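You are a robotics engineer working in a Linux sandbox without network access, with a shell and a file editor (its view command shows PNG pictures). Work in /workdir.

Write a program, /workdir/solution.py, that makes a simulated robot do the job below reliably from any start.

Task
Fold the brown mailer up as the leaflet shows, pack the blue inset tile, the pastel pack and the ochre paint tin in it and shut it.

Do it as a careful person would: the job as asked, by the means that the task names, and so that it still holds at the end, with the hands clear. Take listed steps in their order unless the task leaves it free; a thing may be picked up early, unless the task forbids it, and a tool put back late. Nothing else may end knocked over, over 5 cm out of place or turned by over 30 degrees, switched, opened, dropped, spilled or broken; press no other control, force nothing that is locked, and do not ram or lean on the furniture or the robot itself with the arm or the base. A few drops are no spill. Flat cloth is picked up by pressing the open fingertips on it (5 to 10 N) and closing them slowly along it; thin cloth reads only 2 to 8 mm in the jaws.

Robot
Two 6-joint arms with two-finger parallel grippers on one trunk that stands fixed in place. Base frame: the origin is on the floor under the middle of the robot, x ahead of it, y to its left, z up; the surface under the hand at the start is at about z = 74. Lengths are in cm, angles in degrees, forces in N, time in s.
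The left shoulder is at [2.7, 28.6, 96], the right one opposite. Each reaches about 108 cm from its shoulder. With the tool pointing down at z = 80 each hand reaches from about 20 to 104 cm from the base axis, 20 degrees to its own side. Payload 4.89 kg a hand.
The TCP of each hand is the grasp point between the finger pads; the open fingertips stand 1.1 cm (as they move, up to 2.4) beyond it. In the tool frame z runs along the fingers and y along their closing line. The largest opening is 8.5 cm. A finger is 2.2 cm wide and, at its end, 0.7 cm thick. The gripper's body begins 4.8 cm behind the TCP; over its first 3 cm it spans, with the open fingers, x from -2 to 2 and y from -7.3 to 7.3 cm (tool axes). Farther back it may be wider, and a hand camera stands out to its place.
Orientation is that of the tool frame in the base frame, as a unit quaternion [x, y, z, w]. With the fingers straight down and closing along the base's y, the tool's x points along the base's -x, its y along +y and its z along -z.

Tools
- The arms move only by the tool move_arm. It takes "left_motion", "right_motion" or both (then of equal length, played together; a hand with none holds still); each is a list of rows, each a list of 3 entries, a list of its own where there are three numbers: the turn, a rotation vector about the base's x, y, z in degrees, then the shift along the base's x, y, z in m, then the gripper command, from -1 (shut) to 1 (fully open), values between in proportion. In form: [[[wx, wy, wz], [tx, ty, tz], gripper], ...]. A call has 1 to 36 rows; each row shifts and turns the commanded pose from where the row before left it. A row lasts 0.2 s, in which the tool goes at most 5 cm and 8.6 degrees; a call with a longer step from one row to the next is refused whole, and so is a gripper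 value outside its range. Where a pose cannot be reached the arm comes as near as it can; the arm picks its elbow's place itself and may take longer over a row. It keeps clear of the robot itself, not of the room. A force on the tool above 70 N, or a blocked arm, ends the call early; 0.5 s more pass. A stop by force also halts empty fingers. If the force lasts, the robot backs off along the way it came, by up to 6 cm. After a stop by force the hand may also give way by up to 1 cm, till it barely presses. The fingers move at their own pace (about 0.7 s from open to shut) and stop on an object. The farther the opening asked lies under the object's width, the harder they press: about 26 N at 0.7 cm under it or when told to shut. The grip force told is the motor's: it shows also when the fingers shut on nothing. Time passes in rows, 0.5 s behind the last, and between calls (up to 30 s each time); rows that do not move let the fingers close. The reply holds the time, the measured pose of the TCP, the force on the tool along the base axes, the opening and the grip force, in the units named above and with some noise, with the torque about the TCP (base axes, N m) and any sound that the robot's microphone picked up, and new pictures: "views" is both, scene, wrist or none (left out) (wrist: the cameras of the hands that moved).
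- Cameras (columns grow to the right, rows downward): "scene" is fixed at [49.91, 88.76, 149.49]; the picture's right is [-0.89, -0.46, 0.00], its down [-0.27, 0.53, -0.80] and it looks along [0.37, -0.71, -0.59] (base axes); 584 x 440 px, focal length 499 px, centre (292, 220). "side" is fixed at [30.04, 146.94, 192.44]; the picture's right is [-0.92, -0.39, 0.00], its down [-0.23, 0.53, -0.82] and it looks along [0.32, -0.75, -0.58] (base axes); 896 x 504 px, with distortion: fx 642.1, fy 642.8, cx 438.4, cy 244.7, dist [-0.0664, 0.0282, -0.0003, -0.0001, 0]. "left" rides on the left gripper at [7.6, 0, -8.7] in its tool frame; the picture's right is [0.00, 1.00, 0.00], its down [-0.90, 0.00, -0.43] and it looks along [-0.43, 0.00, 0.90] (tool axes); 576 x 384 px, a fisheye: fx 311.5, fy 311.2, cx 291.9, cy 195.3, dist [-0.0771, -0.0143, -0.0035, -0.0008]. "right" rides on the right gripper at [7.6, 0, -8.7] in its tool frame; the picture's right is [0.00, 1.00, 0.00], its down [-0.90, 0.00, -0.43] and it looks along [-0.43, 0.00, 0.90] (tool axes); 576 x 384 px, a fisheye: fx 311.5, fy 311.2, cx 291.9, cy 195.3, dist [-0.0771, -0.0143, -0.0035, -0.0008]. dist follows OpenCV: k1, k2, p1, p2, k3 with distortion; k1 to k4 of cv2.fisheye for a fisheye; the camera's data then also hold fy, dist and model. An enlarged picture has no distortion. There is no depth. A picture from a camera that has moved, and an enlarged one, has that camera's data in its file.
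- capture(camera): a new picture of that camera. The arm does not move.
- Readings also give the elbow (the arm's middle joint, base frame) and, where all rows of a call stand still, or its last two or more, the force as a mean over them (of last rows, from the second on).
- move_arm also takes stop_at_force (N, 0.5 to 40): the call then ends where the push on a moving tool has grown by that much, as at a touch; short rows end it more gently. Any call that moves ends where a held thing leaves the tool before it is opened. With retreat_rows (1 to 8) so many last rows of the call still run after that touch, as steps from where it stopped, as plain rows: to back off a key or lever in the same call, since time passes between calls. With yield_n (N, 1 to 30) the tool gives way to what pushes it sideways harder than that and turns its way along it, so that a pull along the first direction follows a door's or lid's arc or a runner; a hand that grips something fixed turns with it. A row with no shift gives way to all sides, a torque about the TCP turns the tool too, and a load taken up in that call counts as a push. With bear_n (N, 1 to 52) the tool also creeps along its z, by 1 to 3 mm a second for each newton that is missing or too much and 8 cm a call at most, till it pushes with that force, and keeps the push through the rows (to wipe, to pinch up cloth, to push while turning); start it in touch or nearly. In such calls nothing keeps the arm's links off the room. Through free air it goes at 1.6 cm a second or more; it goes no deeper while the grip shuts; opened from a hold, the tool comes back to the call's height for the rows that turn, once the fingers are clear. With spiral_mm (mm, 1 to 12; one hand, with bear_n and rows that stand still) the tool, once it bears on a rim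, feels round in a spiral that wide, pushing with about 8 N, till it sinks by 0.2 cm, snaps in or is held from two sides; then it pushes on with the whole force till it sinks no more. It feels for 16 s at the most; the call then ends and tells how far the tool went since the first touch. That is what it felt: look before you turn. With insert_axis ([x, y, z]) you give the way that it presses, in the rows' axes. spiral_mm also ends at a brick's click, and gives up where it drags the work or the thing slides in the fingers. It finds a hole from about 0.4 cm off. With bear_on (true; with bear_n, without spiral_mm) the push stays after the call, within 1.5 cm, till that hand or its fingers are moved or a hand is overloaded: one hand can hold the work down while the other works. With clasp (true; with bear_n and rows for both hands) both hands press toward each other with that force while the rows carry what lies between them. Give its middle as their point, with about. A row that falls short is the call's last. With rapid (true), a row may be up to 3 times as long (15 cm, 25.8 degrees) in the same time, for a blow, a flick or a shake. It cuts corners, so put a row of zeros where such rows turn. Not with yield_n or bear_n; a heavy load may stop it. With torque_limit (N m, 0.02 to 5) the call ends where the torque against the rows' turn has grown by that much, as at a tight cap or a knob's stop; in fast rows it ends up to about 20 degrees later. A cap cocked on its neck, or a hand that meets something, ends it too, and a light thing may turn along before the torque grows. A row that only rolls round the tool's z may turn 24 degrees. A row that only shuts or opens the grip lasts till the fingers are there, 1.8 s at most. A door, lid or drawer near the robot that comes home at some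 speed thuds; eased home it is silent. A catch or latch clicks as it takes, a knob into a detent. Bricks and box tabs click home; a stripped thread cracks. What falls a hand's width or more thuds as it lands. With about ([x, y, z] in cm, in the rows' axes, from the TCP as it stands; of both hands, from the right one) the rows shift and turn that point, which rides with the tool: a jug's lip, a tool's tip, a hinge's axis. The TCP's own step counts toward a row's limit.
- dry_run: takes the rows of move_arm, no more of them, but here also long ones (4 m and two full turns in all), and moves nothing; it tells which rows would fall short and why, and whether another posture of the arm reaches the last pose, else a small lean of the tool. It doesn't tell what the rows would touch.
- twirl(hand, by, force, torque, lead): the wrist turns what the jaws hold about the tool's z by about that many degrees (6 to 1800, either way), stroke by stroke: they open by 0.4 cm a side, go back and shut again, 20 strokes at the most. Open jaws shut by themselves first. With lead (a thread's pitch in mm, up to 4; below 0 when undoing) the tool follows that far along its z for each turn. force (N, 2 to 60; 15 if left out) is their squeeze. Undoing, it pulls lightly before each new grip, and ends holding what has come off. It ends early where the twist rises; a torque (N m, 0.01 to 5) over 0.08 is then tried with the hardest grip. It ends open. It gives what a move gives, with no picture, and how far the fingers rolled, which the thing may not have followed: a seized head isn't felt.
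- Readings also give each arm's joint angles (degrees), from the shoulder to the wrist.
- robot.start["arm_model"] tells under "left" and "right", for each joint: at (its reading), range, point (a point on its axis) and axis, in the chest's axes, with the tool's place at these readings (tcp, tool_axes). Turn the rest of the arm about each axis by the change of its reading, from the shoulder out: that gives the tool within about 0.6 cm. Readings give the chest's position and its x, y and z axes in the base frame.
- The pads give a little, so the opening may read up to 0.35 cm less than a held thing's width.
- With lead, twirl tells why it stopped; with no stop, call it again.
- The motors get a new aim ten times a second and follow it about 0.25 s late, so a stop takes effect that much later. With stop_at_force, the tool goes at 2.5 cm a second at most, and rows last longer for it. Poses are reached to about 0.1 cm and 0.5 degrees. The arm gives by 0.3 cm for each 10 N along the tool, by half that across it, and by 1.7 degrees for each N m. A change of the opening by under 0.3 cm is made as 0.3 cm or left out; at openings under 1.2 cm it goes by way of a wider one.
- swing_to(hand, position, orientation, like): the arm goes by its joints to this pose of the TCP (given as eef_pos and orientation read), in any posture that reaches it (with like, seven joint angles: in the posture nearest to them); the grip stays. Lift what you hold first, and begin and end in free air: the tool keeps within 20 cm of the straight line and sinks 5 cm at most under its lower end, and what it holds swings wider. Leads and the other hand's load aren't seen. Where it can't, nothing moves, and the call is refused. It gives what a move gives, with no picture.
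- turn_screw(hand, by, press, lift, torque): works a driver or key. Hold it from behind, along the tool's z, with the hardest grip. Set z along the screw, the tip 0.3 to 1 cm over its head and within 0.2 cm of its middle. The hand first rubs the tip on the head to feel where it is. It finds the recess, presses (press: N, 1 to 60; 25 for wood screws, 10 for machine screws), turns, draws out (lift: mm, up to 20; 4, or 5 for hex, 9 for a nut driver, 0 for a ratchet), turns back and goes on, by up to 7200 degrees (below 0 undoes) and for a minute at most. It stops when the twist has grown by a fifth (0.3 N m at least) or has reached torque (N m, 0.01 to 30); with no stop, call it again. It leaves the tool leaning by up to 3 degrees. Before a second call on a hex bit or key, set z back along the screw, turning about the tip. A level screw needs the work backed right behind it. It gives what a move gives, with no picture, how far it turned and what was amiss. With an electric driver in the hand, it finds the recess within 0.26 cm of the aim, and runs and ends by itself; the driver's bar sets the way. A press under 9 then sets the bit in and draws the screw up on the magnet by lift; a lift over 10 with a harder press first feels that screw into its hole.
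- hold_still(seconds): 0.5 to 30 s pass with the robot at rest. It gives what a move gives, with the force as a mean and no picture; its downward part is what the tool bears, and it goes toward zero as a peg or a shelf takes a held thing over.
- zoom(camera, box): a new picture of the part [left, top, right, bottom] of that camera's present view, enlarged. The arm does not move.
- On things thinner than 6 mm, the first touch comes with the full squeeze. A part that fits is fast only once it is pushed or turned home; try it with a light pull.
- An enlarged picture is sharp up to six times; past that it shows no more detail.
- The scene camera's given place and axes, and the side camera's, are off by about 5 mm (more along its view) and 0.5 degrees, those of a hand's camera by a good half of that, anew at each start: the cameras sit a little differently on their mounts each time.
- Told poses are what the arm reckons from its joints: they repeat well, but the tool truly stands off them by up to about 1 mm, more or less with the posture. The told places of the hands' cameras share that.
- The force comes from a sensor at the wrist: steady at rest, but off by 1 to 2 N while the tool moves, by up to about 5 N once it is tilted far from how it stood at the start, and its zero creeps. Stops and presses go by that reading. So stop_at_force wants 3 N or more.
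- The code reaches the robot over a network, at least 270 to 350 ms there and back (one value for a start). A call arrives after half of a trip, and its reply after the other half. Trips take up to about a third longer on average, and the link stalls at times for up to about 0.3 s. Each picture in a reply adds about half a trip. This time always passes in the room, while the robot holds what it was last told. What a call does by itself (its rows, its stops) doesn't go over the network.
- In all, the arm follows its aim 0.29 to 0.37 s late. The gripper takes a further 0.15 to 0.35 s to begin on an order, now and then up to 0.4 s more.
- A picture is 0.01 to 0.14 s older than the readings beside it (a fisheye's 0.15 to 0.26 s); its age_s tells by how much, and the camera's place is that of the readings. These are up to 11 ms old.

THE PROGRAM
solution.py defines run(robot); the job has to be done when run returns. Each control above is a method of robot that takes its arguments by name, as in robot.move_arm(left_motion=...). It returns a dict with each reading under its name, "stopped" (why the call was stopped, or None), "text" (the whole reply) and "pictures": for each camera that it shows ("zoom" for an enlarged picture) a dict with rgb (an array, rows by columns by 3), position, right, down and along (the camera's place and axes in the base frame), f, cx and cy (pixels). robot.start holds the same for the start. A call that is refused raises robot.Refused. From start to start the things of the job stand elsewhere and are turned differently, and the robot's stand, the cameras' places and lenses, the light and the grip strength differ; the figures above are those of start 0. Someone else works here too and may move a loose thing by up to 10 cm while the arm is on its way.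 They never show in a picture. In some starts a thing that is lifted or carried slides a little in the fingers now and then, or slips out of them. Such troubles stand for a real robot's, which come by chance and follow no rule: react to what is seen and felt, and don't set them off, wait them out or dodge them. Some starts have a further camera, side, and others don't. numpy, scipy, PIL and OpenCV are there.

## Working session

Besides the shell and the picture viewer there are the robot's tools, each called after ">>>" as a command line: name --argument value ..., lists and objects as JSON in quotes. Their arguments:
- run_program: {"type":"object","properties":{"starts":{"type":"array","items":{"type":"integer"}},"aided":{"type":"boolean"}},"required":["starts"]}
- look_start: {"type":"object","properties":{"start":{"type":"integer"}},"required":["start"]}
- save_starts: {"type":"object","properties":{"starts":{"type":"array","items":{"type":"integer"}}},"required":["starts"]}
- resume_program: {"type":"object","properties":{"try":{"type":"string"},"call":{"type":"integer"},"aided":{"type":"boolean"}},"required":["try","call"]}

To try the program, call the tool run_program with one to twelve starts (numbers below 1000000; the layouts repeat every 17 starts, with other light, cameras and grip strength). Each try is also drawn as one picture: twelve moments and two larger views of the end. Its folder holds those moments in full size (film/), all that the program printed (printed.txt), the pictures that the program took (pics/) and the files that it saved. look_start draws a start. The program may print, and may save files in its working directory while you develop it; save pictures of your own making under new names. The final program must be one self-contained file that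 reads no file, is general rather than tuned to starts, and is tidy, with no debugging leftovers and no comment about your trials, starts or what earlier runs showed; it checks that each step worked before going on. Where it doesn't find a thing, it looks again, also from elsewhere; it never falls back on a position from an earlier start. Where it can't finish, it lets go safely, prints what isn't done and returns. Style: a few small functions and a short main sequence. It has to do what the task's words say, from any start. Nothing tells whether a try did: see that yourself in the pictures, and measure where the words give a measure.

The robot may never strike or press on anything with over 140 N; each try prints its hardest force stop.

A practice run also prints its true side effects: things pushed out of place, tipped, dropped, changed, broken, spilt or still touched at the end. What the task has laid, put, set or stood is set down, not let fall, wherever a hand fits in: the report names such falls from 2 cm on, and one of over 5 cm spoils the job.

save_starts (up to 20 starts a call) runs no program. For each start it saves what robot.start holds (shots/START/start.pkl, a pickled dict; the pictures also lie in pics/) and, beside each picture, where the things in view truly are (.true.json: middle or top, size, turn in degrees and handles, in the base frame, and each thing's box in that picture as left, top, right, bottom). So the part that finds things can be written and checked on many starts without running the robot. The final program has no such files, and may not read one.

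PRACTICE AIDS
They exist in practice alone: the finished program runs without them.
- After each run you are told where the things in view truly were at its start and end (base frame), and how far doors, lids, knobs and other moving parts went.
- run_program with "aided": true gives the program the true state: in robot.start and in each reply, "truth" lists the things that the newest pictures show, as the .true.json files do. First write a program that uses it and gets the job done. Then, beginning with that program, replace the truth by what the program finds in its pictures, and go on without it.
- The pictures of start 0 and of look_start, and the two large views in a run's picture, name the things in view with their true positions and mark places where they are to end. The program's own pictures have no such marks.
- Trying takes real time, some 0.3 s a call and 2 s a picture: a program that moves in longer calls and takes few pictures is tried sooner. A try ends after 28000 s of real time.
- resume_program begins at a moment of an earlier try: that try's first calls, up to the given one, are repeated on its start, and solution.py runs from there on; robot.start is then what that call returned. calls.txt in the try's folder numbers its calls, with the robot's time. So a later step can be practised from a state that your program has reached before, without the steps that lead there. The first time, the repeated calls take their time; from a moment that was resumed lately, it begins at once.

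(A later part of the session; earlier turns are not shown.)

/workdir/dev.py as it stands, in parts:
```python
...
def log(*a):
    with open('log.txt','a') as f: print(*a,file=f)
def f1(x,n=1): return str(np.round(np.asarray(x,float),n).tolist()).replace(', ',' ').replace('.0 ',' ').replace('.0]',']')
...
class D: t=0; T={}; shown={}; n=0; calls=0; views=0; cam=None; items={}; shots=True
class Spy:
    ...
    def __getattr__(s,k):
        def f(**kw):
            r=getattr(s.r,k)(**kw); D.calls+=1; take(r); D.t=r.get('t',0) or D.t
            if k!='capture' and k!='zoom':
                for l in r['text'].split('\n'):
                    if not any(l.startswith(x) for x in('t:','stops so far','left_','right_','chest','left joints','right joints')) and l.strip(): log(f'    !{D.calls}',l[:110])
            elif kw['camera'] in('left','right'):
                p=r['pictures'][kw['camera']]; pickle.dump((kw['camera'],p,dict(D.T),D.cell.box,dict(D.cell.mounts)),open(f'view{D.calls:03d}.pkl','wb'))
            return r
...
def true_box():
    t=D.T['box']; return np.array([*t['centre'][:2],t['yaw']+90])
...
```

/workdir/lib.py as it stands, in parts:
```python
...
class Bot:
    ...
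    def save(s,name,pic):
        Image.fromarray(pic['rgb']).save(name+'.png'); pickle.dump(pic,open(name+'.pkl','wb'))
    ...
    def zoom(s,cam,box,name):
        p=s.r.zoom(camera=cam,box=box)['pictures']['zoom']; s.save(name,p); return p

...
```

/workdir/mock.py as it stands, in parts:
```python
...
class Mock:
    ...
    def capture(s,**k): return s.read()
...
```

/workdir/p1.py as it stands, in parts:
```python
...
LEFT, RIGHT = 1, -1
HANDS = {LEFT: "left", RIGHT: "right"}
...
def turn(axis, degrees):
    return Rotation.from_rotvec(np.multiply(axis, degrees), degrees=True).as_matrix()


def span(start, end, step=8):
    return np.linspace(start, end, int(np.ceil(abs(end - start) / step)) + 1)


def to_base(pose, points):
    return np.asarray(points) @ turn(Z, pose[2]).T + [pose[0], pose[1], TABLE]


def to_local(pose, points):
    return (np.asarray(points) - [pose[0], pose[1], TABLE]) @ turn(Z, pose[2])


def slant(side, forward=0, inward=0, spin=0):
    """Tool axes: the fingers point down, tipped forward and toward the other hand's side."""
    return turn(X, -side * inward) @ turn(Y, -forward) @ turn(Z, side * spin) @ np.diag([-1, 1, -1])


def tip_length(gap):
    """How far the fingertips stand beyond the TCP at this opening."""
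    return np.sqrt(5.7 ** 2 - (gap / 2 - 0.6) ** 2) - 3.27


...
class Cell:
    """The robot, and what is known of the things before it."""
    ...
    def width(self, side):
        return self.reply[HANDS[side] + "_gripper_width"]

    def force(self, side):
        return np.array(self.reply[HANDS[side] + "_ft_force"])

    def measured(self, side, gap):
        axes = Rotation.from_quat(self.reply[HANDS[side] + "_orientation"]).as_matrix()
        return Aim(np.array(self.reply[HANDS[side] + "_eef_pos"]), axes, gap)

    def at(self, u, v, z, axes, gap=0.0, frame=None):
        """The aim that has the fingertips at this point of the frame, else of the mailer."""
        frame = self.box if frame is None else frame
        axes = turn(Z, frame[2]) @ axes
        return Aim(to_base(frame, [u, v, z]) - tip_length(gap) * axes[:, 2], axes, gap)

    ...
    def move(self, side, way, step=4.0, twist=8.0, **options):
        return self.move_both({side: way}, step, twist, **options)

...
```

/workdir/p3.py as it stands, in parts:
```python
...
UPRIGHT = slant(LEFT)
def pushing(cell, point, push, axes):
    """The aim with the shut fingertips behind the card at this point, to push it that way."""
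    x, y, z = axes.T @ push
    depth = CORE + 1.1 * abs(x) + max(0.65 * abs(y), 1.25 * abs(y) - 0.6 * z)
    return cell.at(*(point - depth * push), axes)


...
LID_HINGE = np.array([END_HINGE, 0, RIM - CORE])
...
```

```bash
cd /workdir && cat mont.py; python3 mont.py 3 580 runs/038_start4/27fold_wingL.png runs/038_start4/28crease_flap.png runs/038_start4/29lower_lid.png runs/038_start4/30tuck_flap.png runs/038_start1/25fold_wingL.png runs/038_start1/27lower_lid.png
```

```text
import sys,cv2,numpy as np
# usage: mont.py cols width files...
cols,W=int(sys.argv[1]),int(sys.argv[2]); fs=sys.argv[3:]
ims=[]
for f in fs:
    im=cv2.imread(f)
    if im is None: print('missing',f); continue
    im=cv2.resize(im,(W,int(im.shape[0]*W/im.shape[1])),interpolation=cv2.INTER_AREA if W<im.shape[1] else cv2.INTER_CUBIC)
    cv2.putText(im,f.split('/')[-1][:-4],(4,14),0,0.5,(0,255,255),1); ims.append(im)
H=max(i.shape[0] for i in ims)
ims=[cv2.copyMakeBorder(i,0,H-i.shape[0],0,0,0) for i in ims]
while len(ims)%cols: ims.append(np.zeros_like(ims[0]))
cv2.imwrite('/workdir/v/a.png',np.vstack([np.hstack(ims[i:i+cols]) for i in range(0,len(ims),cols)]))
```

View /workdir/v/a.png

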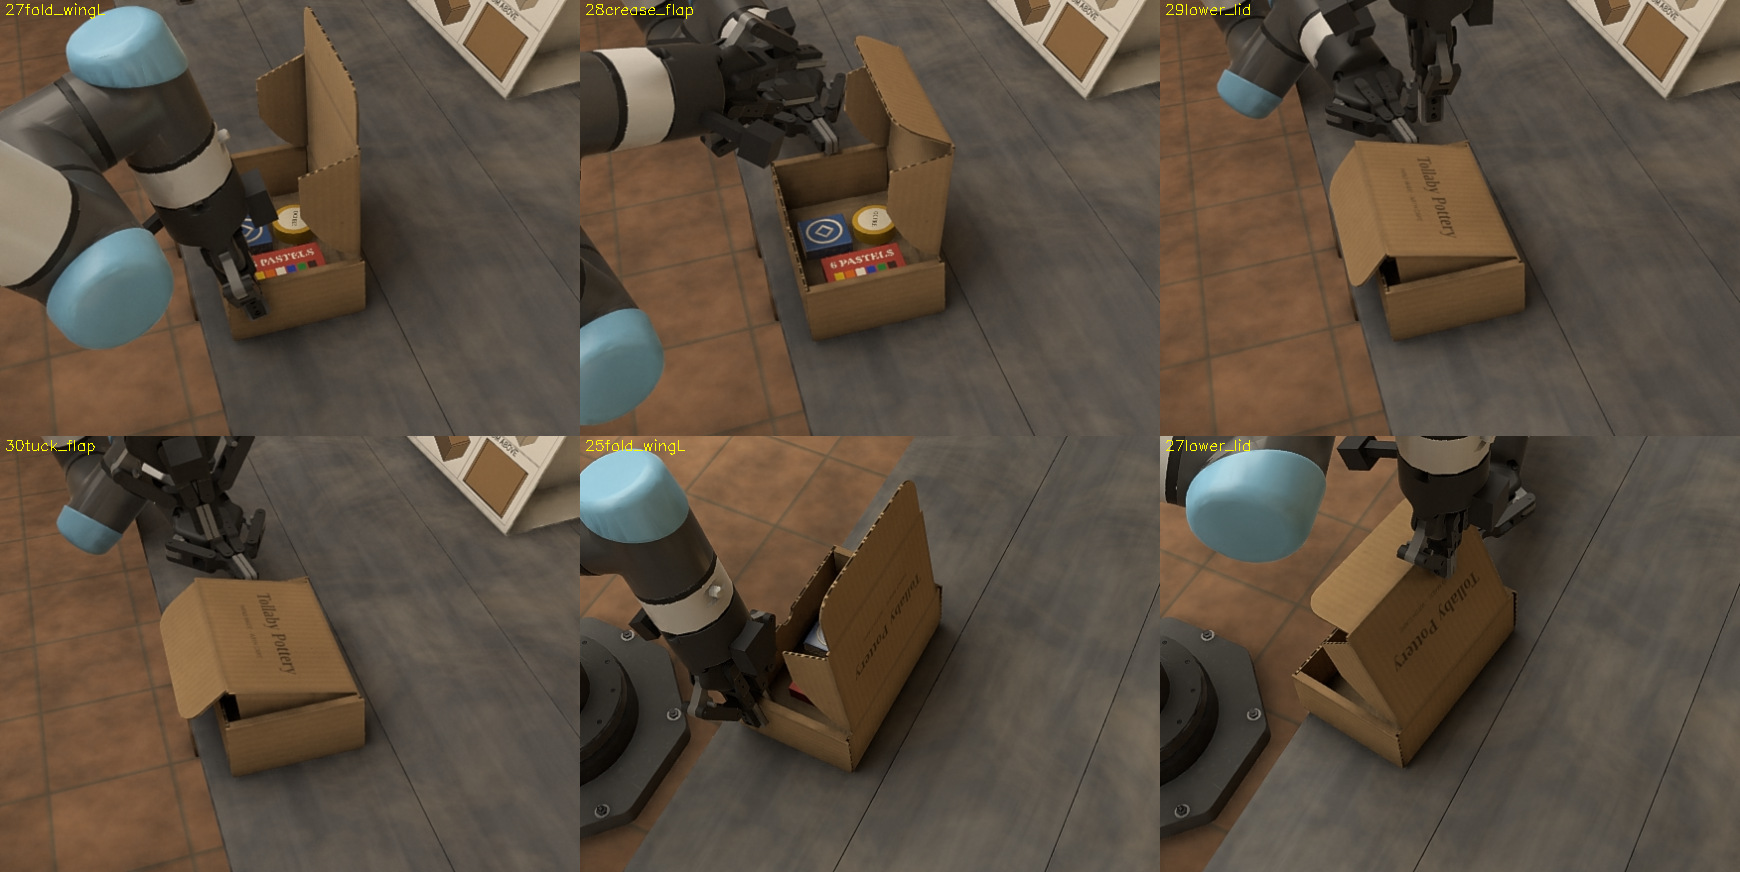

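```bash
cd /workdir && cat runs/038_start4/printed.txt | tail -20 | cut -c1-400; ls runs/038_start4/film runs/038_start4/pics | head -80; sed -n 248,266p runs/038_start1/calls.txt | tr '\n' ';'; cat mock3.py
```

```text
Not finished: the lid does not stay shut.
runs/038_start4/film:
00_0s.png
01_38s.png
02_63s.png
03_98s.png
04_150s.png
05_191s.png
06_267s.png
07_340s.png
08_473s.png
09_627s.png
10_678s.png
11_766s.png

runs/038_start4/pics:
000_left.json
000_left.png
000_right.json
000_right.png
000_scene.json
000_scene.png
000_side.json
000_side.png
002_left.json
002_left.png
003_right.json
003_right.png
006_left.json
006_left.png
007_right.json
007_right.png
009_left.json
009_left.png
010_right.json
010_right.png
011_scene.json
011_scene.png
012_zoom.json
012_zoom.png
014_right.json
014_right.png
026_zoom.json
026_zoom.png
032_zoom.json
032_zoom.png
034_left.json
034_left.png
035_right.json
035_right.png
042_zoom.json
042_zoom.png
044_left.json
044_left.png
045_right.json
045_right.png
052_zoom.json
052_zoom.png
054_left.json
054_left.png
055_right.json
055_right.png
061_zoom.json
061_zoom.png
064_left.json
064_left.png
065_right.json
065_right.png
071_zoom.json
071_zoom.png
074_left.json
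074_left.png
075_right.json
075_right.png
093_zoom.json
093_zoom.png
104_zoom.json
104_zoom.png
116_zoom.json
116_zoom.png
127_zoom.json
248 570.4 s move_arm;249 570.8 s zoom;250 572.8 s move_arm;251 575.4 s move_arm;252 580.7 s move_arm;253 584.5 s move_arm;254 587.7 s move_arm;255 591.2 s move_arm;256 596.1 s move_arm;257 604.0 s hold_still;258 604.3 s capture;259 608.7 s move_arm;260 610.5 s hold_still;261 612.8 s move_arm;262 616.6 s move_arm;263 616.9 s zoom;264 622.1 s move_arm;265 623.9 s move_arm;266 625.1 s move_arm;"""kinematic mock: fake vision from truth"""
import sys,os,json,numpy as np
from mock import *
import mock
sys.path.insert(0,'/workdir'); os.makedirs('/tmp/m',exist_ok=True); os.chdir('/tmp/m')
src=''.join(open(f'/workdir/p{i}.py').read() for i in(1,2,3,4))
def trial(n,edit=None):
    S={}; exec(compile(src,'solution_all','exec'),S); m=Mock(n); m.Refused=KeyError
    T={t['name']:np.array([*t['centre'][:2],t['yaw']]) for t in m.start['truth'] if 'centre' in t and 'yaw' in t}; T['box']=T['brown mailer']+[0,0,90]
    if edit: edit(T)
    S['require']=lambda *a:None; S['holds']=lambda *a:True
    def locate(cell,views,thing,near,within,calibrate=False):
        for k,t in S['ITEMS'].items():
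            if t is thing: return cell.places.get(k,T[k])
        return T['box']
    S['locate']=locate; S['table_edge']=lambda v:59; S['chart']=lambda *a:np.float32(S['GRID'][...,0]<59)
    d=S['drag']
    def drag(cell,goal): d(cell,goal); T['box']=goal
    S['drag']=drag
    p=S['parking_spot']
    def ps(c,name,b): r=p(c,name,b); print('  park',name,f1(c.places[name],0),'->',f1(r,0)); return r
    S['parking_spot']=ps
    return S,m
if __name__=='__main__':
    for n in map(int,sys.argv[1:]):
        print('start',n); S,m=trial(n); S['run'](m); print('calls',m.k)
```

View /workdir/runs/038_start4/film.png

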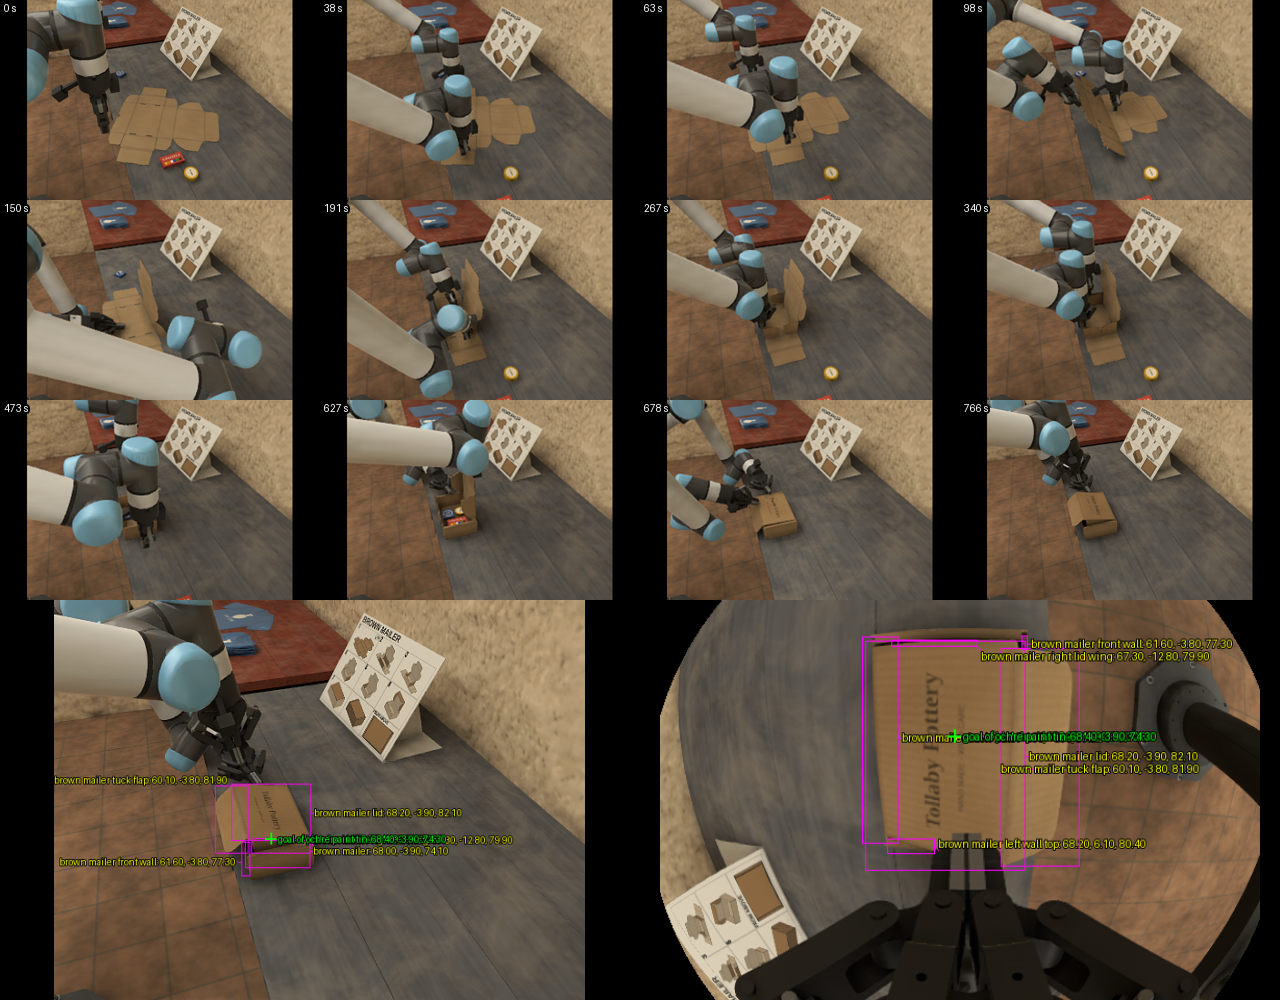

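```bash
cd /workdir && cat mock.py kin.py; python3 mock3.py 4 2>&1 | tail -20
```

```text
import numpy as np,pickle,json,itertools
from kin import *
def segd(a,b,c,d):
    s=np.linspace(0,1,9)[:,None]; P=a+(b-a)*s; t=np.clip((P-c)@(d-c)/max((d-c)@(d-c),1e-9),0,1)
    return np.linalg.norm(P-(c+t[:,None]*(d-c)),axis=1).min()
def caps(h,q,g):
    p,Q,P,A=fk(h,q,True); T=lambda x,y,z:p+Q@np.array([x,y,z]); w=(g+1)/2
    w1=P[3]; w2=P[4]; w3=P[5]; ax=unit(w2-w1)
    L=[('fore',P[2],w1,4.5),('w1',w1-ax*2,w2+ax*1,4.3),('w2',w2,w3+unit(w3-w2)*1,4.3),('w3',w3,T(0,0,-13.5),4.0),('cam',T(3,0,-11),T(7.8,0,-9.5),1.8),('con',T(-4.2,0,-9.5),T(-4.2,0,-11),1.4),('palm',T(0,-2.3,-8.5),T(0,2.3,-8.5),2.0)]
    for s in(1,-1):
        L+=[('pad',T(0,s*(0.3+4.3*w),1.6-1.3*w),T(0,s*(.5+4.3*w),-1.5-1.3*w),0.9),('link',T(0,s*(1.6+4.6*w),-2.2-1.3*w),T(0,s*(5.2+0.6*w),-6.3-2*w),1.3)]
    return L
class Mock:
    def __init__(s,n=5,truth=True):
        s.start=pickle.load(open(f'/workdir/shots/{n}/start.pkl','rb'))
        s.start['truth']=[t for c in s.start['pictures'] for t in json.load(open(f'/workdir/shots/{n}/pics/000_{c}.true.json'))['things']]
        s.q={h:np.array(s.start[h+'_joint angles'])[J] for h in('left','right')}; s.g={h:1 for h in s.q}
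        s.p={h:fk(h,s.q[h]) for h in s.q}; s.k=0
    def read(s):
        r=dict(stopped=None,text='',t=0,pictures=dict(s.start['pictures'],zoom=s.start['pictures']['scene']))
        for h in s.q:
            p,Q=s.p[h]; r[h+'_eef_pos']=list(p); r[h+'_orientation']=list(Rot.from_matrix(Q).as_quat()); r[h+'_ft_force']=[0,0,0]; r[h+'_ft_torque']=[0,0,0]; r[h+'_gripper_width']=(s.g[h]+1)*4.25; r[h+'_grasp_force']=0
            r[h+'_joint angles']=list(np.insert(s.q[h],2,0))
        return r
    def move_arm(s,left_motion=None,right_motion=None,**kw):
        import traceback
        s.k+=1; M=dict(left=left_motion,right=right_motion); worst={}
        def note(k,v,x):
            if k not in worst or v<worst[k][0]: worst[k]=(round(float(v),1),x)
        for i in range(len(left_motion or right_motion)):
            for h,m in M.items():
                if not m: continue
                w,t,g=m[i]; assert np.linalg.norm(w)<=(8.6 if not kw.get('rapid') else 25) and np.linalg.norm(t)<=0.05
                p,Q=s.p[h]; s.p[h]=(p+100*np.array(t),Rot.from_rotvec(w,degrees=True).as_matrix()@Q); s.g[h]=g
                q,e=ik(h,*s.p[h],s.q[h]); dq=np.abs(q-s.q[h]).max(); s.q[h]=q
                if e>0.1: note(h+' reach',-e,(i,f1(q,0)))
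                if dq>20: note(h+' jump',-dq,i)
                if q[2]<20: note(h+' elbow',q[2],i)
                if abs(np.sin(np.radians(q[4])))<0.26: note(h+' wristsing',abs(q[4]),i)
            C={h:caps(h,s.q[h],s.g[h]) for h in s.q}
            for a in C['left']:
                for c in C['right']:
                    d=segd(a[1],a[2],c[1],c[2])-a[3]-c[3]
                    if d<3: note('arms',d,(i,a[0],c[0]))
            for h in C:
                w=fk(h,s.q[h],True)[2][3:5]; d=min(np.hypot(max(0,x[0]-15),max(0,x[2]-80)) for x in w)
                if d<11: note(h+' body',d,i)
                for a in C[h]:
                    if a[0]=='pad': continue
                    for t in np.linspace(0,1,5):
                        x=a[1]+(a[2]-a[1])*t; d=np.hypot(max(0,59-x[0]),max(0,x[2]-74))-a[3]
                        if d<1: note(h+' table',d,(i,a[0]))
        if worst: print('call',s.k,'line',[f'{f.name}:{f.lineno}' for f in traceback.extract_stack()[-7:-1] if 'solution' in f.filename and f.name not in('call','move','move_both','run')][-2:],worst)
        return s.read()
    def capture(s,**k): return s.read()
    zoom=hold_still=capture
if __name__=='__main__':
    import sys,os; sys.path.insert(0,'/workdir'); os.makedirs('/tmp/m',exist_ok=True); os.chdir('/tmp/m')
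    import solution; solution.run(Mock(int(sys.argv[1]) if sys.argv[1:] else 5))
import pickle,numpy as np
from lib import *
_S=pickle.load(open('/workdir/shots/0/start.pkl','rb')); AM=_S['arm_model']; CH=np.array([0,0,96.])
J=[0,1,3,4,5,6]
def fk(h,q,full=False):
    m=AM[h]; R=np.eye(3); t=np.zeros(3); P=[];A=[]
    for k,j in enumerate(J):
        p=np.array(m['point'][j]); a=unit(m['axis'][j])
        P.append(R@p+t+CH); A.append(R@a)
        r=Rot.from_rotvec(a*np.radians(q[k]-m['at'][j])).as_matrix()
        t=R@(p-r@p)+t; R=R@r
    p=R@np.array(m['tcp'])+t+CH; Q=R@np.array(m['tool_axes']).T
    return (p,Q,np.array(P),np.array(A)) if full else (p,Q)
def q0(h): return np.array([AM[h]['at'][j] for j in J])
def lim(h): return np.array([AM[h]['range'][j] for j in J])
def ik(h,p,R,q=None,it=40):
    q=q0(h) if q is None else np.array(q,float); L=lim(h)
    for i in range(it):
        x,Q,P,A=fk(h,q,True)
        e=np.r_[p-x,20*Rot.from_matrix(R@Q.T).as_rotvec()]
        if np.linalg.norm(e)<0.01: break
        Jm=np.vstack([np.cross(A,x-P).T,20*A.T])
        d=Jm.T@np.linalg.solve(Jm@Jm.T+0.5*np.eye(6),e)
        d*=min(1,0.3/np.abs(d).max())
        q=np.clip(q+np.degrees(d),L[:,0],L[:,1])
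    return q,np.linalg.norm(e)
if __name__=='__main__':
    np.set_printoptions(precision=1,suppress=True)
    print(fk('right',[15.6,63.2,5.7,49.2,84.5,14.6]))
    for name,z in dict(down=[0,0,-1],f30=[.5,0,-.866],f60=[.866,0,-.5],b15=[-.26,0,-.966],b30=[-.5,0,-.866],b45=[-.7,0,-.7],l30=[0,.5,-.866],l60=[0,.866,-.5],r30=[0,-.5,-.866]).items():
        print(name)
        for y in (-20,-5,10):
            row=[]
            for zz in (76,86,96):
                xs=[x for x in range(55,125,2) if ik('right',np.array([x,y,zz]),frame(z,[0,1,0.001]))[1]<0.1]
                row.append(max(xs) if xs else None)
            print('  y',y,'max x at z 76,86,96:',row)
start 4
  park pastel pack [75.0, -30.0, 2.0] -> [68.0, -43.0, 0.0]
call 27 line ['raise_lid_part:402', 'press_floor:352'] {'left table': (0.8, (3, 'link'))}
call 28 line ['fold_tray:835', 'fold_back_wall:414'] {'left table': (0.8, (0, 'link'))}
call 29 line ['fold_tray:835', 'fold_back_wall:414'] {'left table': (0.8, (0, 'link'))}
call 30 line ['fold_tray:835', 'fold_back_wall:415'] {'left table': (0.8, (0, 'link'))}
call 31 line ['fold_back_wall:416', 'set_crease:360'] {'left table': (0.8, (0, 'link'))}
call 32 line ['fold_tray:835', 'fold_back_wall:417'] {'left table': (0.8, (0, 'link'))}
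call 37 line ['fold_tray:836', 'fold_front_wall:428'] {'arms': (2.1, (24, 'cam', 'link'))}
call 38 line ['fold_front_wall:429', 'set_crease:360'] {'arms': (2.1, (0, 'cam', 'link'))}
call 53 line ['fold_tray:839', 'hold_front_wall:469'] {'arms': (2.2, (2, 'link', 'w2'))}
calls 201
```

```bash
cd /workdir && python3 mont.py 2 870 runs/038_start4/film/10_678s.png runs/038_start4/29lower_lid.png
```

```text
(no output)
```

View /workdir/v/a.png

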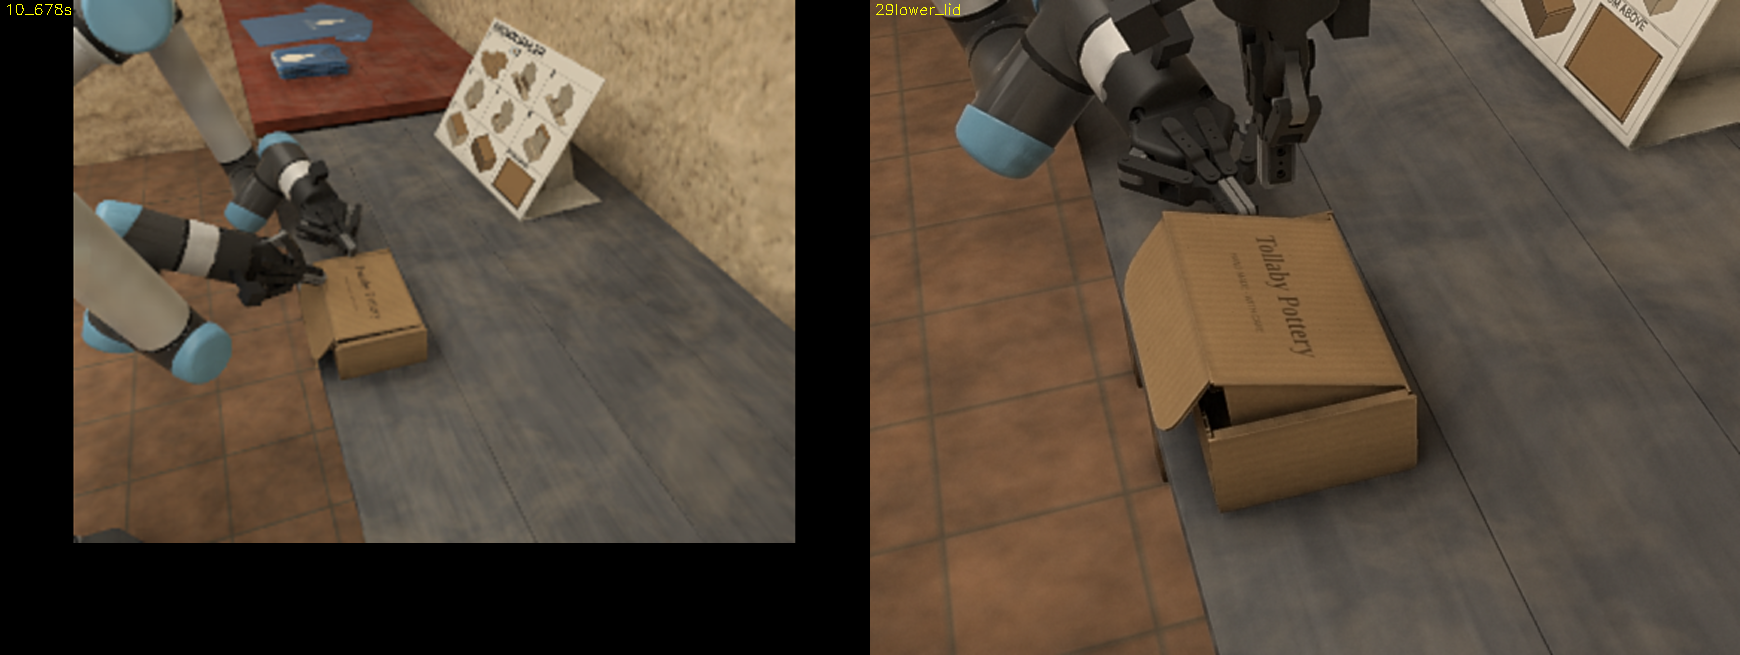

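```bash
cd /workdir && cat mk.sh ed.py sm.py logs.sh; cat > r.py <<'EOF'

def shot(cell,tag,cam='scene',at=(0,0,5),size=12):
    c=cell.robot.capture(camera=cam)['pictures'][cam]
    d=to_base(cell.box,at)-c['position']; z=d@c['along']; q=np.array([d@c['right'],d@c['down']])/z*c['f']+[c['cx'],c['cy']]
    H,W=c['rgb'].shape[:2]; a=min(size*c['f']/np.linalg.norm(d),W/2-1); e=a*H/W; x=np.clip(q[0],a,W-a); y=np.clip(q[1],e,H-e)
    Image.fromarray(cell.robot.zoom(camera=cam,box=[int(x-a),int(y-e),int(x+a),int(y+e)])['pictures']['zoom']['rgb']).save(f's{D.n:02d}{tag}.png'); D.n+=1
def tipat(cell,side):
    m=cell.measured(side,0); return to_local(true_box(),m.tcp+m.axes[:,2]*tip_length(cell.width(side)))
def state(cell,tag,names=('LID','wL','wR','TF','B')):
    cell.robot.capture(camera='scene')
    log(tag,*[f"{n}={D.T[n]['now']:.0f}" for n in names if n in D.T],'err'+f1([*to_local(cell.box,true_box())[:2],true_box()[2]-cell.box[2]]),*[f'{HANDS[s][0]} F{f1(cell.force(s))} tip{f1(tipat(cell,s),2)} w{cell.width(s):.2f}' for s in HANDS])
EOF
cat > t.py <<'EOF'
def run(robot):
    cell=Cell(Spy(robot)); cell.box=np.array([68.1,-4.2,-0.8])
    cell.aims[LEFT]=cell.aims[LEFT]._replace(gap=0)
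    state(cell,'start'); log(cell.reply['left_joint angles'],cell.reply['left_elbow'])
    shot(cell,'wrist','side',(-6,32,5),25)
    def on_lid(angle):
        return pushing(cell, LID_HINGE + turn(Y, -angle) @ [0, 2, 10.7], turn(Y, -angle) @ -X, slant(RIGHT, -4))
    cell.move(RIGHT, [cell.at(0, 0, 28, slant(RIGHT, 30, 0, -45)), cell.at(10.5, 2, 23, UPRIGHT), on_lid(-14)])
    for a,b in ((-14,20),(20,35),(35,50),(50,60),(60,70),(70,76),(76,65),(65,50)):
        cell.move(RIGHT, [on_lid(angle) for angle in span(a, b, 5)], step=1.5, stop_at_force=12)
        state(cell,f'{b}')
        if b in(35,60,76): shot(cell,f'l{b}','left',(0,10,6.6),4)
EOF
./mk.sh dev.py r.py t.py
```

```text
#!/bin/bash
cd /workdir; cat p1.py p2.py p3.py p4.py "$@" > solution.py
def sub(f,a,b,n=1):
    s=open(f).read(); assert s.count(a)>=1,(f,a); assert n==0 or s.count(a)==n,(f,a,s.count(a)); open(f,'w').write(s.replace(a,b))
def fn(f,name,new):
    """replace top-level def"""
    import re
    s=open(f).read(); m=re.search(r'^def '+name+r'\(.*?(?=^\S|\Z)',s,re.S|re.M); assert m,name
    i=m.start(); j=s.index('\n',i)
    k=re.search(r'^(?=[^\s)])',s[j+1:],re.M); e=j+1+k.start() if k else len(s)
    open(f,'w').write(s[:i]+(new.strip('\n')+('\n\n\n' if k else '\n') if new.strip() else '')+s[e:])
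import sys,glob,re,os
n=sys.argv[1] if sys.argv[1:] else sorted(glob.glob('/workdir/runs/*'))[-1].split('/')[-1][:3]
for d in sorted(glob.glob(f'/workdir/runs/{n}_*'),key=lambda d:int(d.split('start')[1])):
    if not os.path.exists(d+'/log.txt'): print(d,'no log'); continue
    L=open(d+'/log.txt').read().split('\n'); o=[]; x=[]; worst=0
    for l in L:
        w=l.split()
        if not w: continue
        if w[0].startswith('!'):
            if 'click, click' in l or 'as much as was asked' in l or ('left the tool' in l and 'roll' in next((m for m in L[L.index(l):] if m[:1].isdigit()),'')): continue
            x.append(l.strip()[:100]); continue
        if w[0]=='FAIL': x.append(l); continue
        if w[0]=='box': o.append('t'+w[-1]); continue
        if '^' in l: o+=w; continue
        t=w[1] if len(w)>1 else ''
        if t=='drag': o.append('d'); continue
        f=re.search(r'felt(\S+)',l)
        if f: o.append('f'+f[1])
        keep={'right_back_wall':['B'],'fold_wingR':['wR'],'fold_wingL':['wL'],'crease_flap':['TF'],'lower_lid':['LID'],'tuck_flap':['LID','TF'],'fold_earR':['eBR','eFR'],'fold_earL':['eBL','eFL'],'fold_back_wall':['B']}.get(t,[])
        o+=[a for a in w if a.split('=')[0] in keep]
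        if t.startswith('set_down'): o+=re.findall(r'(?:tin|pack|tile)in\[[^\]]*\]',l)[:1] or ['park']
        for m in re.finditer(r'(tin|pack|tile)\S*\[[^\]]*\]e\[(\S+) (\S+)\]',l):
            if max(abs(float(m[2])),abs(float(m[3])))>0.55: x.append(f'{w[0]} {t} {m[0]}')
        e=re.search(r'err\[(\S+) (\S+) (\S+)\]',l)
        if e and not t.startswith(('drag','set_downX')) and (max(abs(float(e[1])),abs(float(e[2])))>0.55 or abs(float(e[3]))>2.5): x.append(f'{w[0]} {t} {e[0]}')
    print(d.split('_')[-1],' '.join(o).replace('d d','dd').replace('d d','dd'))
    for l in x[:14]: print('     ',l)
    p=open(d+'/printed.txt').read()
    if 'Traceback' in p: print(p[-600:])
#!/bin/bash
cd /workdir; n=${1:-$(ls -d runs/* | tail -1 | cut -c6-8)}; for d in runs/${n}_*; do echo "== $d"; cat $d/log.txt; grep -A12 Traceback $d/printed.txt; done
```

>>> resume_program --try "038_start4" --call 291 --aided true

```text
start 4: the program crashed; ended at 664 s after 10 calls; force stops 0; side effects: order box lid is still touched; order box left roll is still touched; picture: runs/039_start4/film.png
truly, at the start (base frame, cm): brown mailer middle [72.4, -5.1, 74.1], turned -118.0 degrees; blue inset tile middle [69.0, 34.3, 74.8], turned -54.0 degrees; brown mailer inside top [72.8, -5.3, 74.3], turned -118.0 degrees; pastel pack middle [74.9, -29.6, 74.8], turned 2.0 degrees; ochre paint tin middle [78.8, -36.8, 74.8], turned -93.0 degrees; brown mailer right inner wall middle [62.8, -23.1, 74.1], turned to 0.0 degrees (shut 90.0, open 0.0); brown mailer left front ear middle [70.2, 10.7, 74.1], turned to -0.0 degrees (shut 90.0, open 0.0); brown mailer right wall top middle [64.4, -20.1, 74.1], turned to 0.0 degrees (shut 90.0, open 0.0); brown mailer right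 outer wall middle [66.0, -17.0, 74.1], turned to 0.0 degrees (shut 90.0, open 0.0); brown mailer right front ear middle [58.0, -12.0, 74.1], turned to -0.0 degrees (shut 90.0, open 0.0); brown mailer front wall middle [64.0, -0.6, 74.1], turned to 0.0 degrees (shut 90.0, open 0.0); brown mailer left outer wall middle [78.8, 6.8, 74.1], turned to 0.0 degrees (shut 90.0, open 0.0); brown mailer left wall top middle [80.5, 9.9, 74.1], turned to 0.0 degrees (shut 90.0, open 0.0); brown mailer right back ear middle [74.6, -20.9, 74.1], turned to 0.0 degrees (shut 90.0, open 0.0); brown mailer left inner wall middle [82.1, 12.9, 74.1], turned to 0.0 degrees (shut 90.0, open 0.0); brown mailer right lid wing middle [83.8, -24.3, 74.1], turned to 0.0 degrees (shut 90.0, open 0.0)
truly, at the end (base frame, cm): brown mailer middle [68.0, -3.9, 74.1], turned -91.0 degrees; blue inset tile middle [65.6, -0.9, 75.1], turned -1.0 degrees; pastel pack middle [68.2, -7.3, 75.1], turned -1.0 degrees; ochre paint tin middle [71.1, -0.9, 75.1], turned -110.0 degrees; brown mailer left wall top middle [68.3, 6.1, 80.4], turned to 95.0 degrees (shut 90.0, open 0.0); brown mailer left lid wing middle [69.0, 5.0, 84.4], turned to 96.6 degrees (shut 90.0, open 0.0); brown mailer left outer wall middle [68.3, 6.4, 77.3], turned to 89.6 degrees (shut 90.0, open 0.0); brown mailer left inner wall middle [68.3, 5.7, 77.3], turned to 84.8 degrees (shut 90.0, open 0.0); brown mailer tuck flap middle [64.6, -3.9, 90.2], turned to 67.8 degrees (shut 90.0, open 0.0); brown mailer lid middle [70.8, -4.0, 85.6], turned to 32.8 degrees (shut 90.0, open 0.0); brown mailer right lid wing middle [68.6, -12.9, 84.4], turned to 96.8 degrees (shut 90.0, open 0.0); brown mailer front wall middle [61.6, -3.8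, 77.3], turned to 89.9 degrees (shut 90.0, open 0.0); brown mailer back wall middle [74.4, -4.1, 77.3], turned to 91.2 degrees (shut 90.0, open 0.0); brown mailer right wall top middle [67.8, -14.0, 80.4], turned to 92.2 degrees (shut 90.0, open 0.0); brown mailer right inner wall middle [67.8, -13.6, 77.3], turned to 87.1 degrees (shut 90.0, open 0.0); brown mailer right outer wall middle [67.8, -14.3, 77.3], turned to 89.6 degrees (shut 90.0, open 0.0)
truly, parts that move: brown mailer right inner wall turns from 90 (shut) to 0 (open) degrees: 0 at the start, 0 to 108.7 on the way, 87.1 at the end; brown mailer left front ear turns from 90 (shut) to 0 (open) degrees: -0 at the start, -9.4 to 161.5 on the way, 89.6 at the end; brown mailer right wall top turns from 90 (shut) to 0 (open) degrees: 0 at the start, -0.2 to 99.5 on the way, 92.2 at the end; brown mailer right outer wall turns from 90 (shut) to 0 (open) degrees: 0 at the start, 0 to 90.4 on the way, 89.6 at the end; brown mailer right front ear turns from 90 (shut) to 0 (open) degrees: -0 at the start, -9.4 to 156.3 on the way, 89.6 at the end; brown mailer front wall turns from 90 (shut) to 0 (open) degrees: 0 at the start, 0 to 139.4 on the way, 89.9 at the end; brown mailer left outer wall turns from 90 (shut) to 0 (open) degrees: 0 at the start, 0 to 90.4 on the way, 89.6 at the end; brown mailer left wall top turns from 90 (shut) to 0 (open) degrees: 0 at the start, -0.2 to 99.2 on the way, 95 at the end
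Traceback (most recent call last):
  File "solution.py", line 974, in run
    if b in(35,60,76): shot(cell,f'l{b}','left',(0,10,6.6),4)
                       ~~~~^^^^^^^^^^^^^^^^^^^^^^^^^^^^^^^^^^
  File "solution.py", line 957, in shot
    Image.fromarray(cell.robot.zoom(camera=cam,box=[int(x-a),int(y-e),int(x+a),int(y+e)])['pictures']['zoom']['rgb']).save(f's{D.n:02d}{tag}.png'); D.n+=1
                    ~~~~~~~~~~~~~~~^^^^^^^^^^^^^^^^^^^^^^^^^^^^^^^^^^^^^^^^^^^^^^^^^^^^^^
  File "solution.py", line 900, in f
    p=r['pictures'][kw['camera']]; pickle.dump((kw['camera'],p,dict(D.T),D.cell.box,dict(D.cell.mounts)),open(f'view{D.calls:03d}.pkl','wb'))
      ~~~~~~~~~~~~~^^^^^^^^^^^^^^
KeyError: 'left'
```

```bash
cd /workdir && cat runs/039_start4/log.txt; sed -i "s/elif kw\['camera'\] in('left','right'):/elif k=='capture' and kw['camera'] in('left','right'):/" dev.py; ./mk.sh dev.py r.py t.py; python3 mont.py 1 1000 runs/039_start4/s00wrist.png
```

```text
start LID=-8 wL=97 wR=97 TF=68 B=91 err[-0.1 0.3 -0.2] l F[3.7 1.2 27.5] tip[0.29 9.45 7.56] w0.00 r F[1.2 -0.8 0.5] tip[-1.92 0.89 22.26] w3.00
[-2.3, 60.8, 0.0, 101.8, 208.9, 15.8, 136.8] [43.11, 42.79, 116.7]
20 LID=18 wL=97 wR=97 TF=68 B=91 err[-0.1 0.3 -0.2] l F[3.9 1.1 27.4] tip[0.28 9.45 7.55] w0.00 r F[2.6 -0.3 0.9] tip[4.06 1.72 16.84] w0.00
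35 LID=33 wL=97 wR=97 TF=68 B=91 err[-0.1 0.3 -0.2] l F[3.7 1.1 27.4] tip[0.28 9.46 7.55] w0.00 r F[2.8 0.7 0.9] tip[1.31 1.69 15.72] w0.00
```

View /workdir/v/a.png

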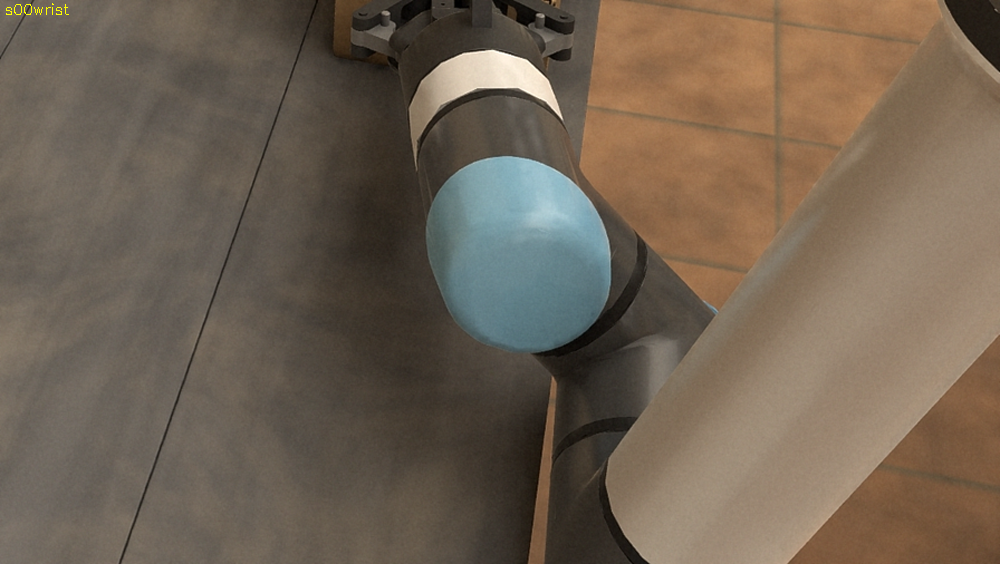

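>>> resume_program --try "038_start4" --call 291 --aided true

```text
start 4: the program ran to its end; ended at 681 s after 26 calls; force stops 0; side effects: order box left dust is still touched; order box left roll is still touched; picture: runs/040_start4/film.png
truly, at the start (base frame, cm): brown mailer middle [72.4, -5.1, 74.1], turned -118.0 degrees; blue inset tile middle [69.0, 34.3, 74.8], turned -54.0 degrees; brown mailer inside top [72.8, -5.3, 74.3], turned -118.0 degrees; pastel pack middle [74.9, -29.6, 74.8], turned 2.0 degrees; ochre paint tin middle [78.8, -36.8, 74.8], turned -93.0 degrees; brown mailer right inner wall middle [62.8, -23.1, 74.1], turned to 0.0 degrees (shut 90.0, open 0.0); brown mailer left front ear middle [70.2, 10.7, 74.1], turned to -0.0 degrees (shut 90.0, open 0.0); brown mailer right wall top middle [64.4, -20.1, 74.1], turned to 0.0 degrees (shut 90.0, open 0.0); brown mailer right outer wall middle [66.0, -17.0, 74.1], turned to 0.0 degrees (shut 90.0, open 0.0); brown mailer right front ear middle [58.0, -12.0, 74.1], turned to -0.0 degrees (shut 90.0, open 0.0); brown mailer front wall middle [64.0, -0.6, 74.1], turned to 0.0 degrees (shut 90.0, open 0.0); brown mailer left outer wall middle [78.8, 6.8, 74.1], turned to 0.0 degrees (shut 90.0, open 0.0); brown mailer left wall top middle [80.5, 9.9, 74.1], turned to 0.0 degrees (shut 90.0, open 0.0); brown mailer right back ear middle [74.6, -20.9, 74.1], turned to 0.0 degrees (shut 90.0, open 0.0); brown mailer left inner wall middle [82.1, 12.9, 74.1], turned to 0.0 degrees (shut 90.0, open 0.0); brown mailer right lid wing middle [83.8, -24.3, 74.1], turned to 0.0 degrees (shut 90.0, open 0.0)
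truly, at the end (base frame, cm): brown mailer middle [68.0, -3.9, 74.1], turned -91.0 degrees; blue inset tile middle [65.6, -0.9, 75.1], turned -1.0 degrees; pastel pack middle [68.2, -7.3, 75.1], turned -1.0 degrees; ochre paint tin middle [71.0, -0.9, 75.1], turned -110.0 degrees; brown mailer left wall top middle [68.3, 6.1, 80.4], turned to 95.0 degrees (shut 90.0, open 0.0); brown mailer left lid wing middle [67.7, 5.0, 79.9], turned to 96.7 degrees (shut 90.0, open 0.0); brown mailer left outer wall middle [68.3, 6.4, 77.3], turned to 89.6 degrees (shut 90.0, open 0.0); brown mailer left inner wall middle [68.2, 5.7, 77.3], turned to 84.8 degrees (shut 90.0, open 0.0); brown mailer lid middle [68.3, -3.9, 82.2], turned to 72.9 degrees (shut 90.0, open 0.0); brown mailer tuck flap middle [60.6, -3.8, 81.6], turned to 67.7 degrees (shut 90.0, open 0.0); brown mailer front wall middle [61.6, -3.8, 77.3], turned to 89.9 degrees (shut 90.0, open 0.0); brown mailer back wall middle [74.4, -4.1, 77.3], turned to 91.2 degrees (shut 90.0, open 0.0); brown mailer right lid wing middle [67.3, -12.8, 79.9], turned to 96.8 degrees (shut 90.0, open 0.0); brown mailer right wall top middle [67.8, -13.9, 80.4], turned to 92.2 degrees (shut 90.0, open 0.0); brown mailer right inner wall middle [67.8, -13.6, 77.3], turned to 87.1 degrees (shut 90.0, open 0.0); brown mailer right outer wall middle [67.8, -14.3, 77.3], turned to 89.6 degrees (shut 90.0, open 0.0)
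truly, parts that move: brown mailer right inner wall turns from 90 (shut) to 0 (open) degrees: 0 at the start, 0 to 87.1 on the way, 87.1 at the end; brown mailer left front ear turns from 90 (shut) to 0 (open) degrees: -0 at the start, -0 to 89.6 on the way, 89.6 at the end; brown mailer right wall top turns from 90 (shut) to 0 (open) degrees: 0 at the start, 0 to 92.2 on the way, 92.2 at the end; brown mailer right outer wall turns from 90 (shut) to 0 (open) degrees: 0 at the start, 0 to 89.6 on the way, 89.6 at the end; brown mailer right front ear turns from 90 (shut) to 0 (open) degrees: -0 at the start, -0 to -0 on the way, -0 at the end; brown mailer front wall turns from 90 (shut) to 0 (open) degrees: 0 at the start, 0 to 89.9 on the way, 89.9 at the end; brown mailer left outer wall turns from 90 (shut) to 0 (open) degrees: 0 at the start, 0 to 89.6 on the way, 89.6 at the end; brown mailer left wall top turns from 90 (shut) to 0 (open) degrees: 0 at the start, 0 to 95 on the way, 95 at the end
```

```bash
cd /workdir && grep -v hardest runs/040_start4/log.txt; python3 mont.py 3 580 runs/040_start4/s0[123]*.png
```

```text
start LID=-8 wL=97 wR=97 TF=68 B=91 err[-0.1 0.3 -0.2] l F[3.7 1.2 27.5] tip[0.29 9.45 7.56] w0.00 r F[1.2 -0.8 0.5] tip[-1.92 0.89 22.26] w3.00
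[-2.3, 60.8, 0.0, 101.8, 208.9, 15.8, 136.8] [43.11, 42.79, 116.7]
20 LID=18 wL=97 wR=97 TF=68 B=91 err[-0.1 0.3 -0.2] l F[3.6 1.5 27.4] tip[0.28 9.45 7.56] w0.00 r F[2.8 0 0.3] tip[4.08 1.7 16.79] w0.00
35 LID=33 wL=97 wR=97 TF=68 B=91 err[-0.1 0.3 -0.2] l F[3.8 1 27.4] tip[0.28 9.46 7.56] w0.00 r F[2.7 0.1 1] tip[1.34 1.72 15.8] w0.00
50 LID=48 wL=97 wR=97 TF=68 B=91 err[-0.1 0.3 -0.2] l F[3.8 1 27.4] tip[0.28 9.46 7.56] w0.00 r F[1.5 -0.8 1.5] tip[-1.03 1.73 13.95] w0.00
60 LID=58 wL=97 wR=97 TF=68 B=91 err[-0.1 0.3 -0.2] l F[3.6 1.2 27.5] tip[0.27 9.46 7.56] w0.00 r F[2.2 0.8 1.3] tip[-2.27 1.69 12.36] w0.00
    !17 the left forearm leant on something, up to 19 N
70 LID=68 wL=106 wR=97 TF=68 B=91 err[-0.1 0.3 -0.2] l F[4.8 -1.4 23.3] tip[0.27 9.47 7.56] w0.00 r F[3.6 -0.3 3.7] tip[-3.25 1.69 10.65] w0.00
    !19 the left forearm leant on something, up to 37 N
76 LID=75 wL=97 wR=97 TF=68 B=91 err[-0.1 0.3 -0.2] l F[2.1 1 27.1] tip[0.27 9.46 7.57] w0.00 r F[-0.2 0.2 2] tip[-3.67 1.69 9.3] w0.00
65 LID=73 wL=97 wR=97 TF=68 B=91 err[-0.1 0.3 -0.2] l F[2.5 1.5 27.2] tip[0.27 9.47 7.57] w0.00 r F[0.3 0.3 -0.4] tip[-2.87 1.69 11.42] w0.00
50 LID=73 wL=97 wR=97 TF=68 B=91 err[-0.1 0.3 -0.2] l F[2.7 1.2 27.1] tip[0.27 9.47 7.57] w0.00 r F[0.1 0.1 -0.5] tip[-1.09 1.7 13.84] w0.00
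```

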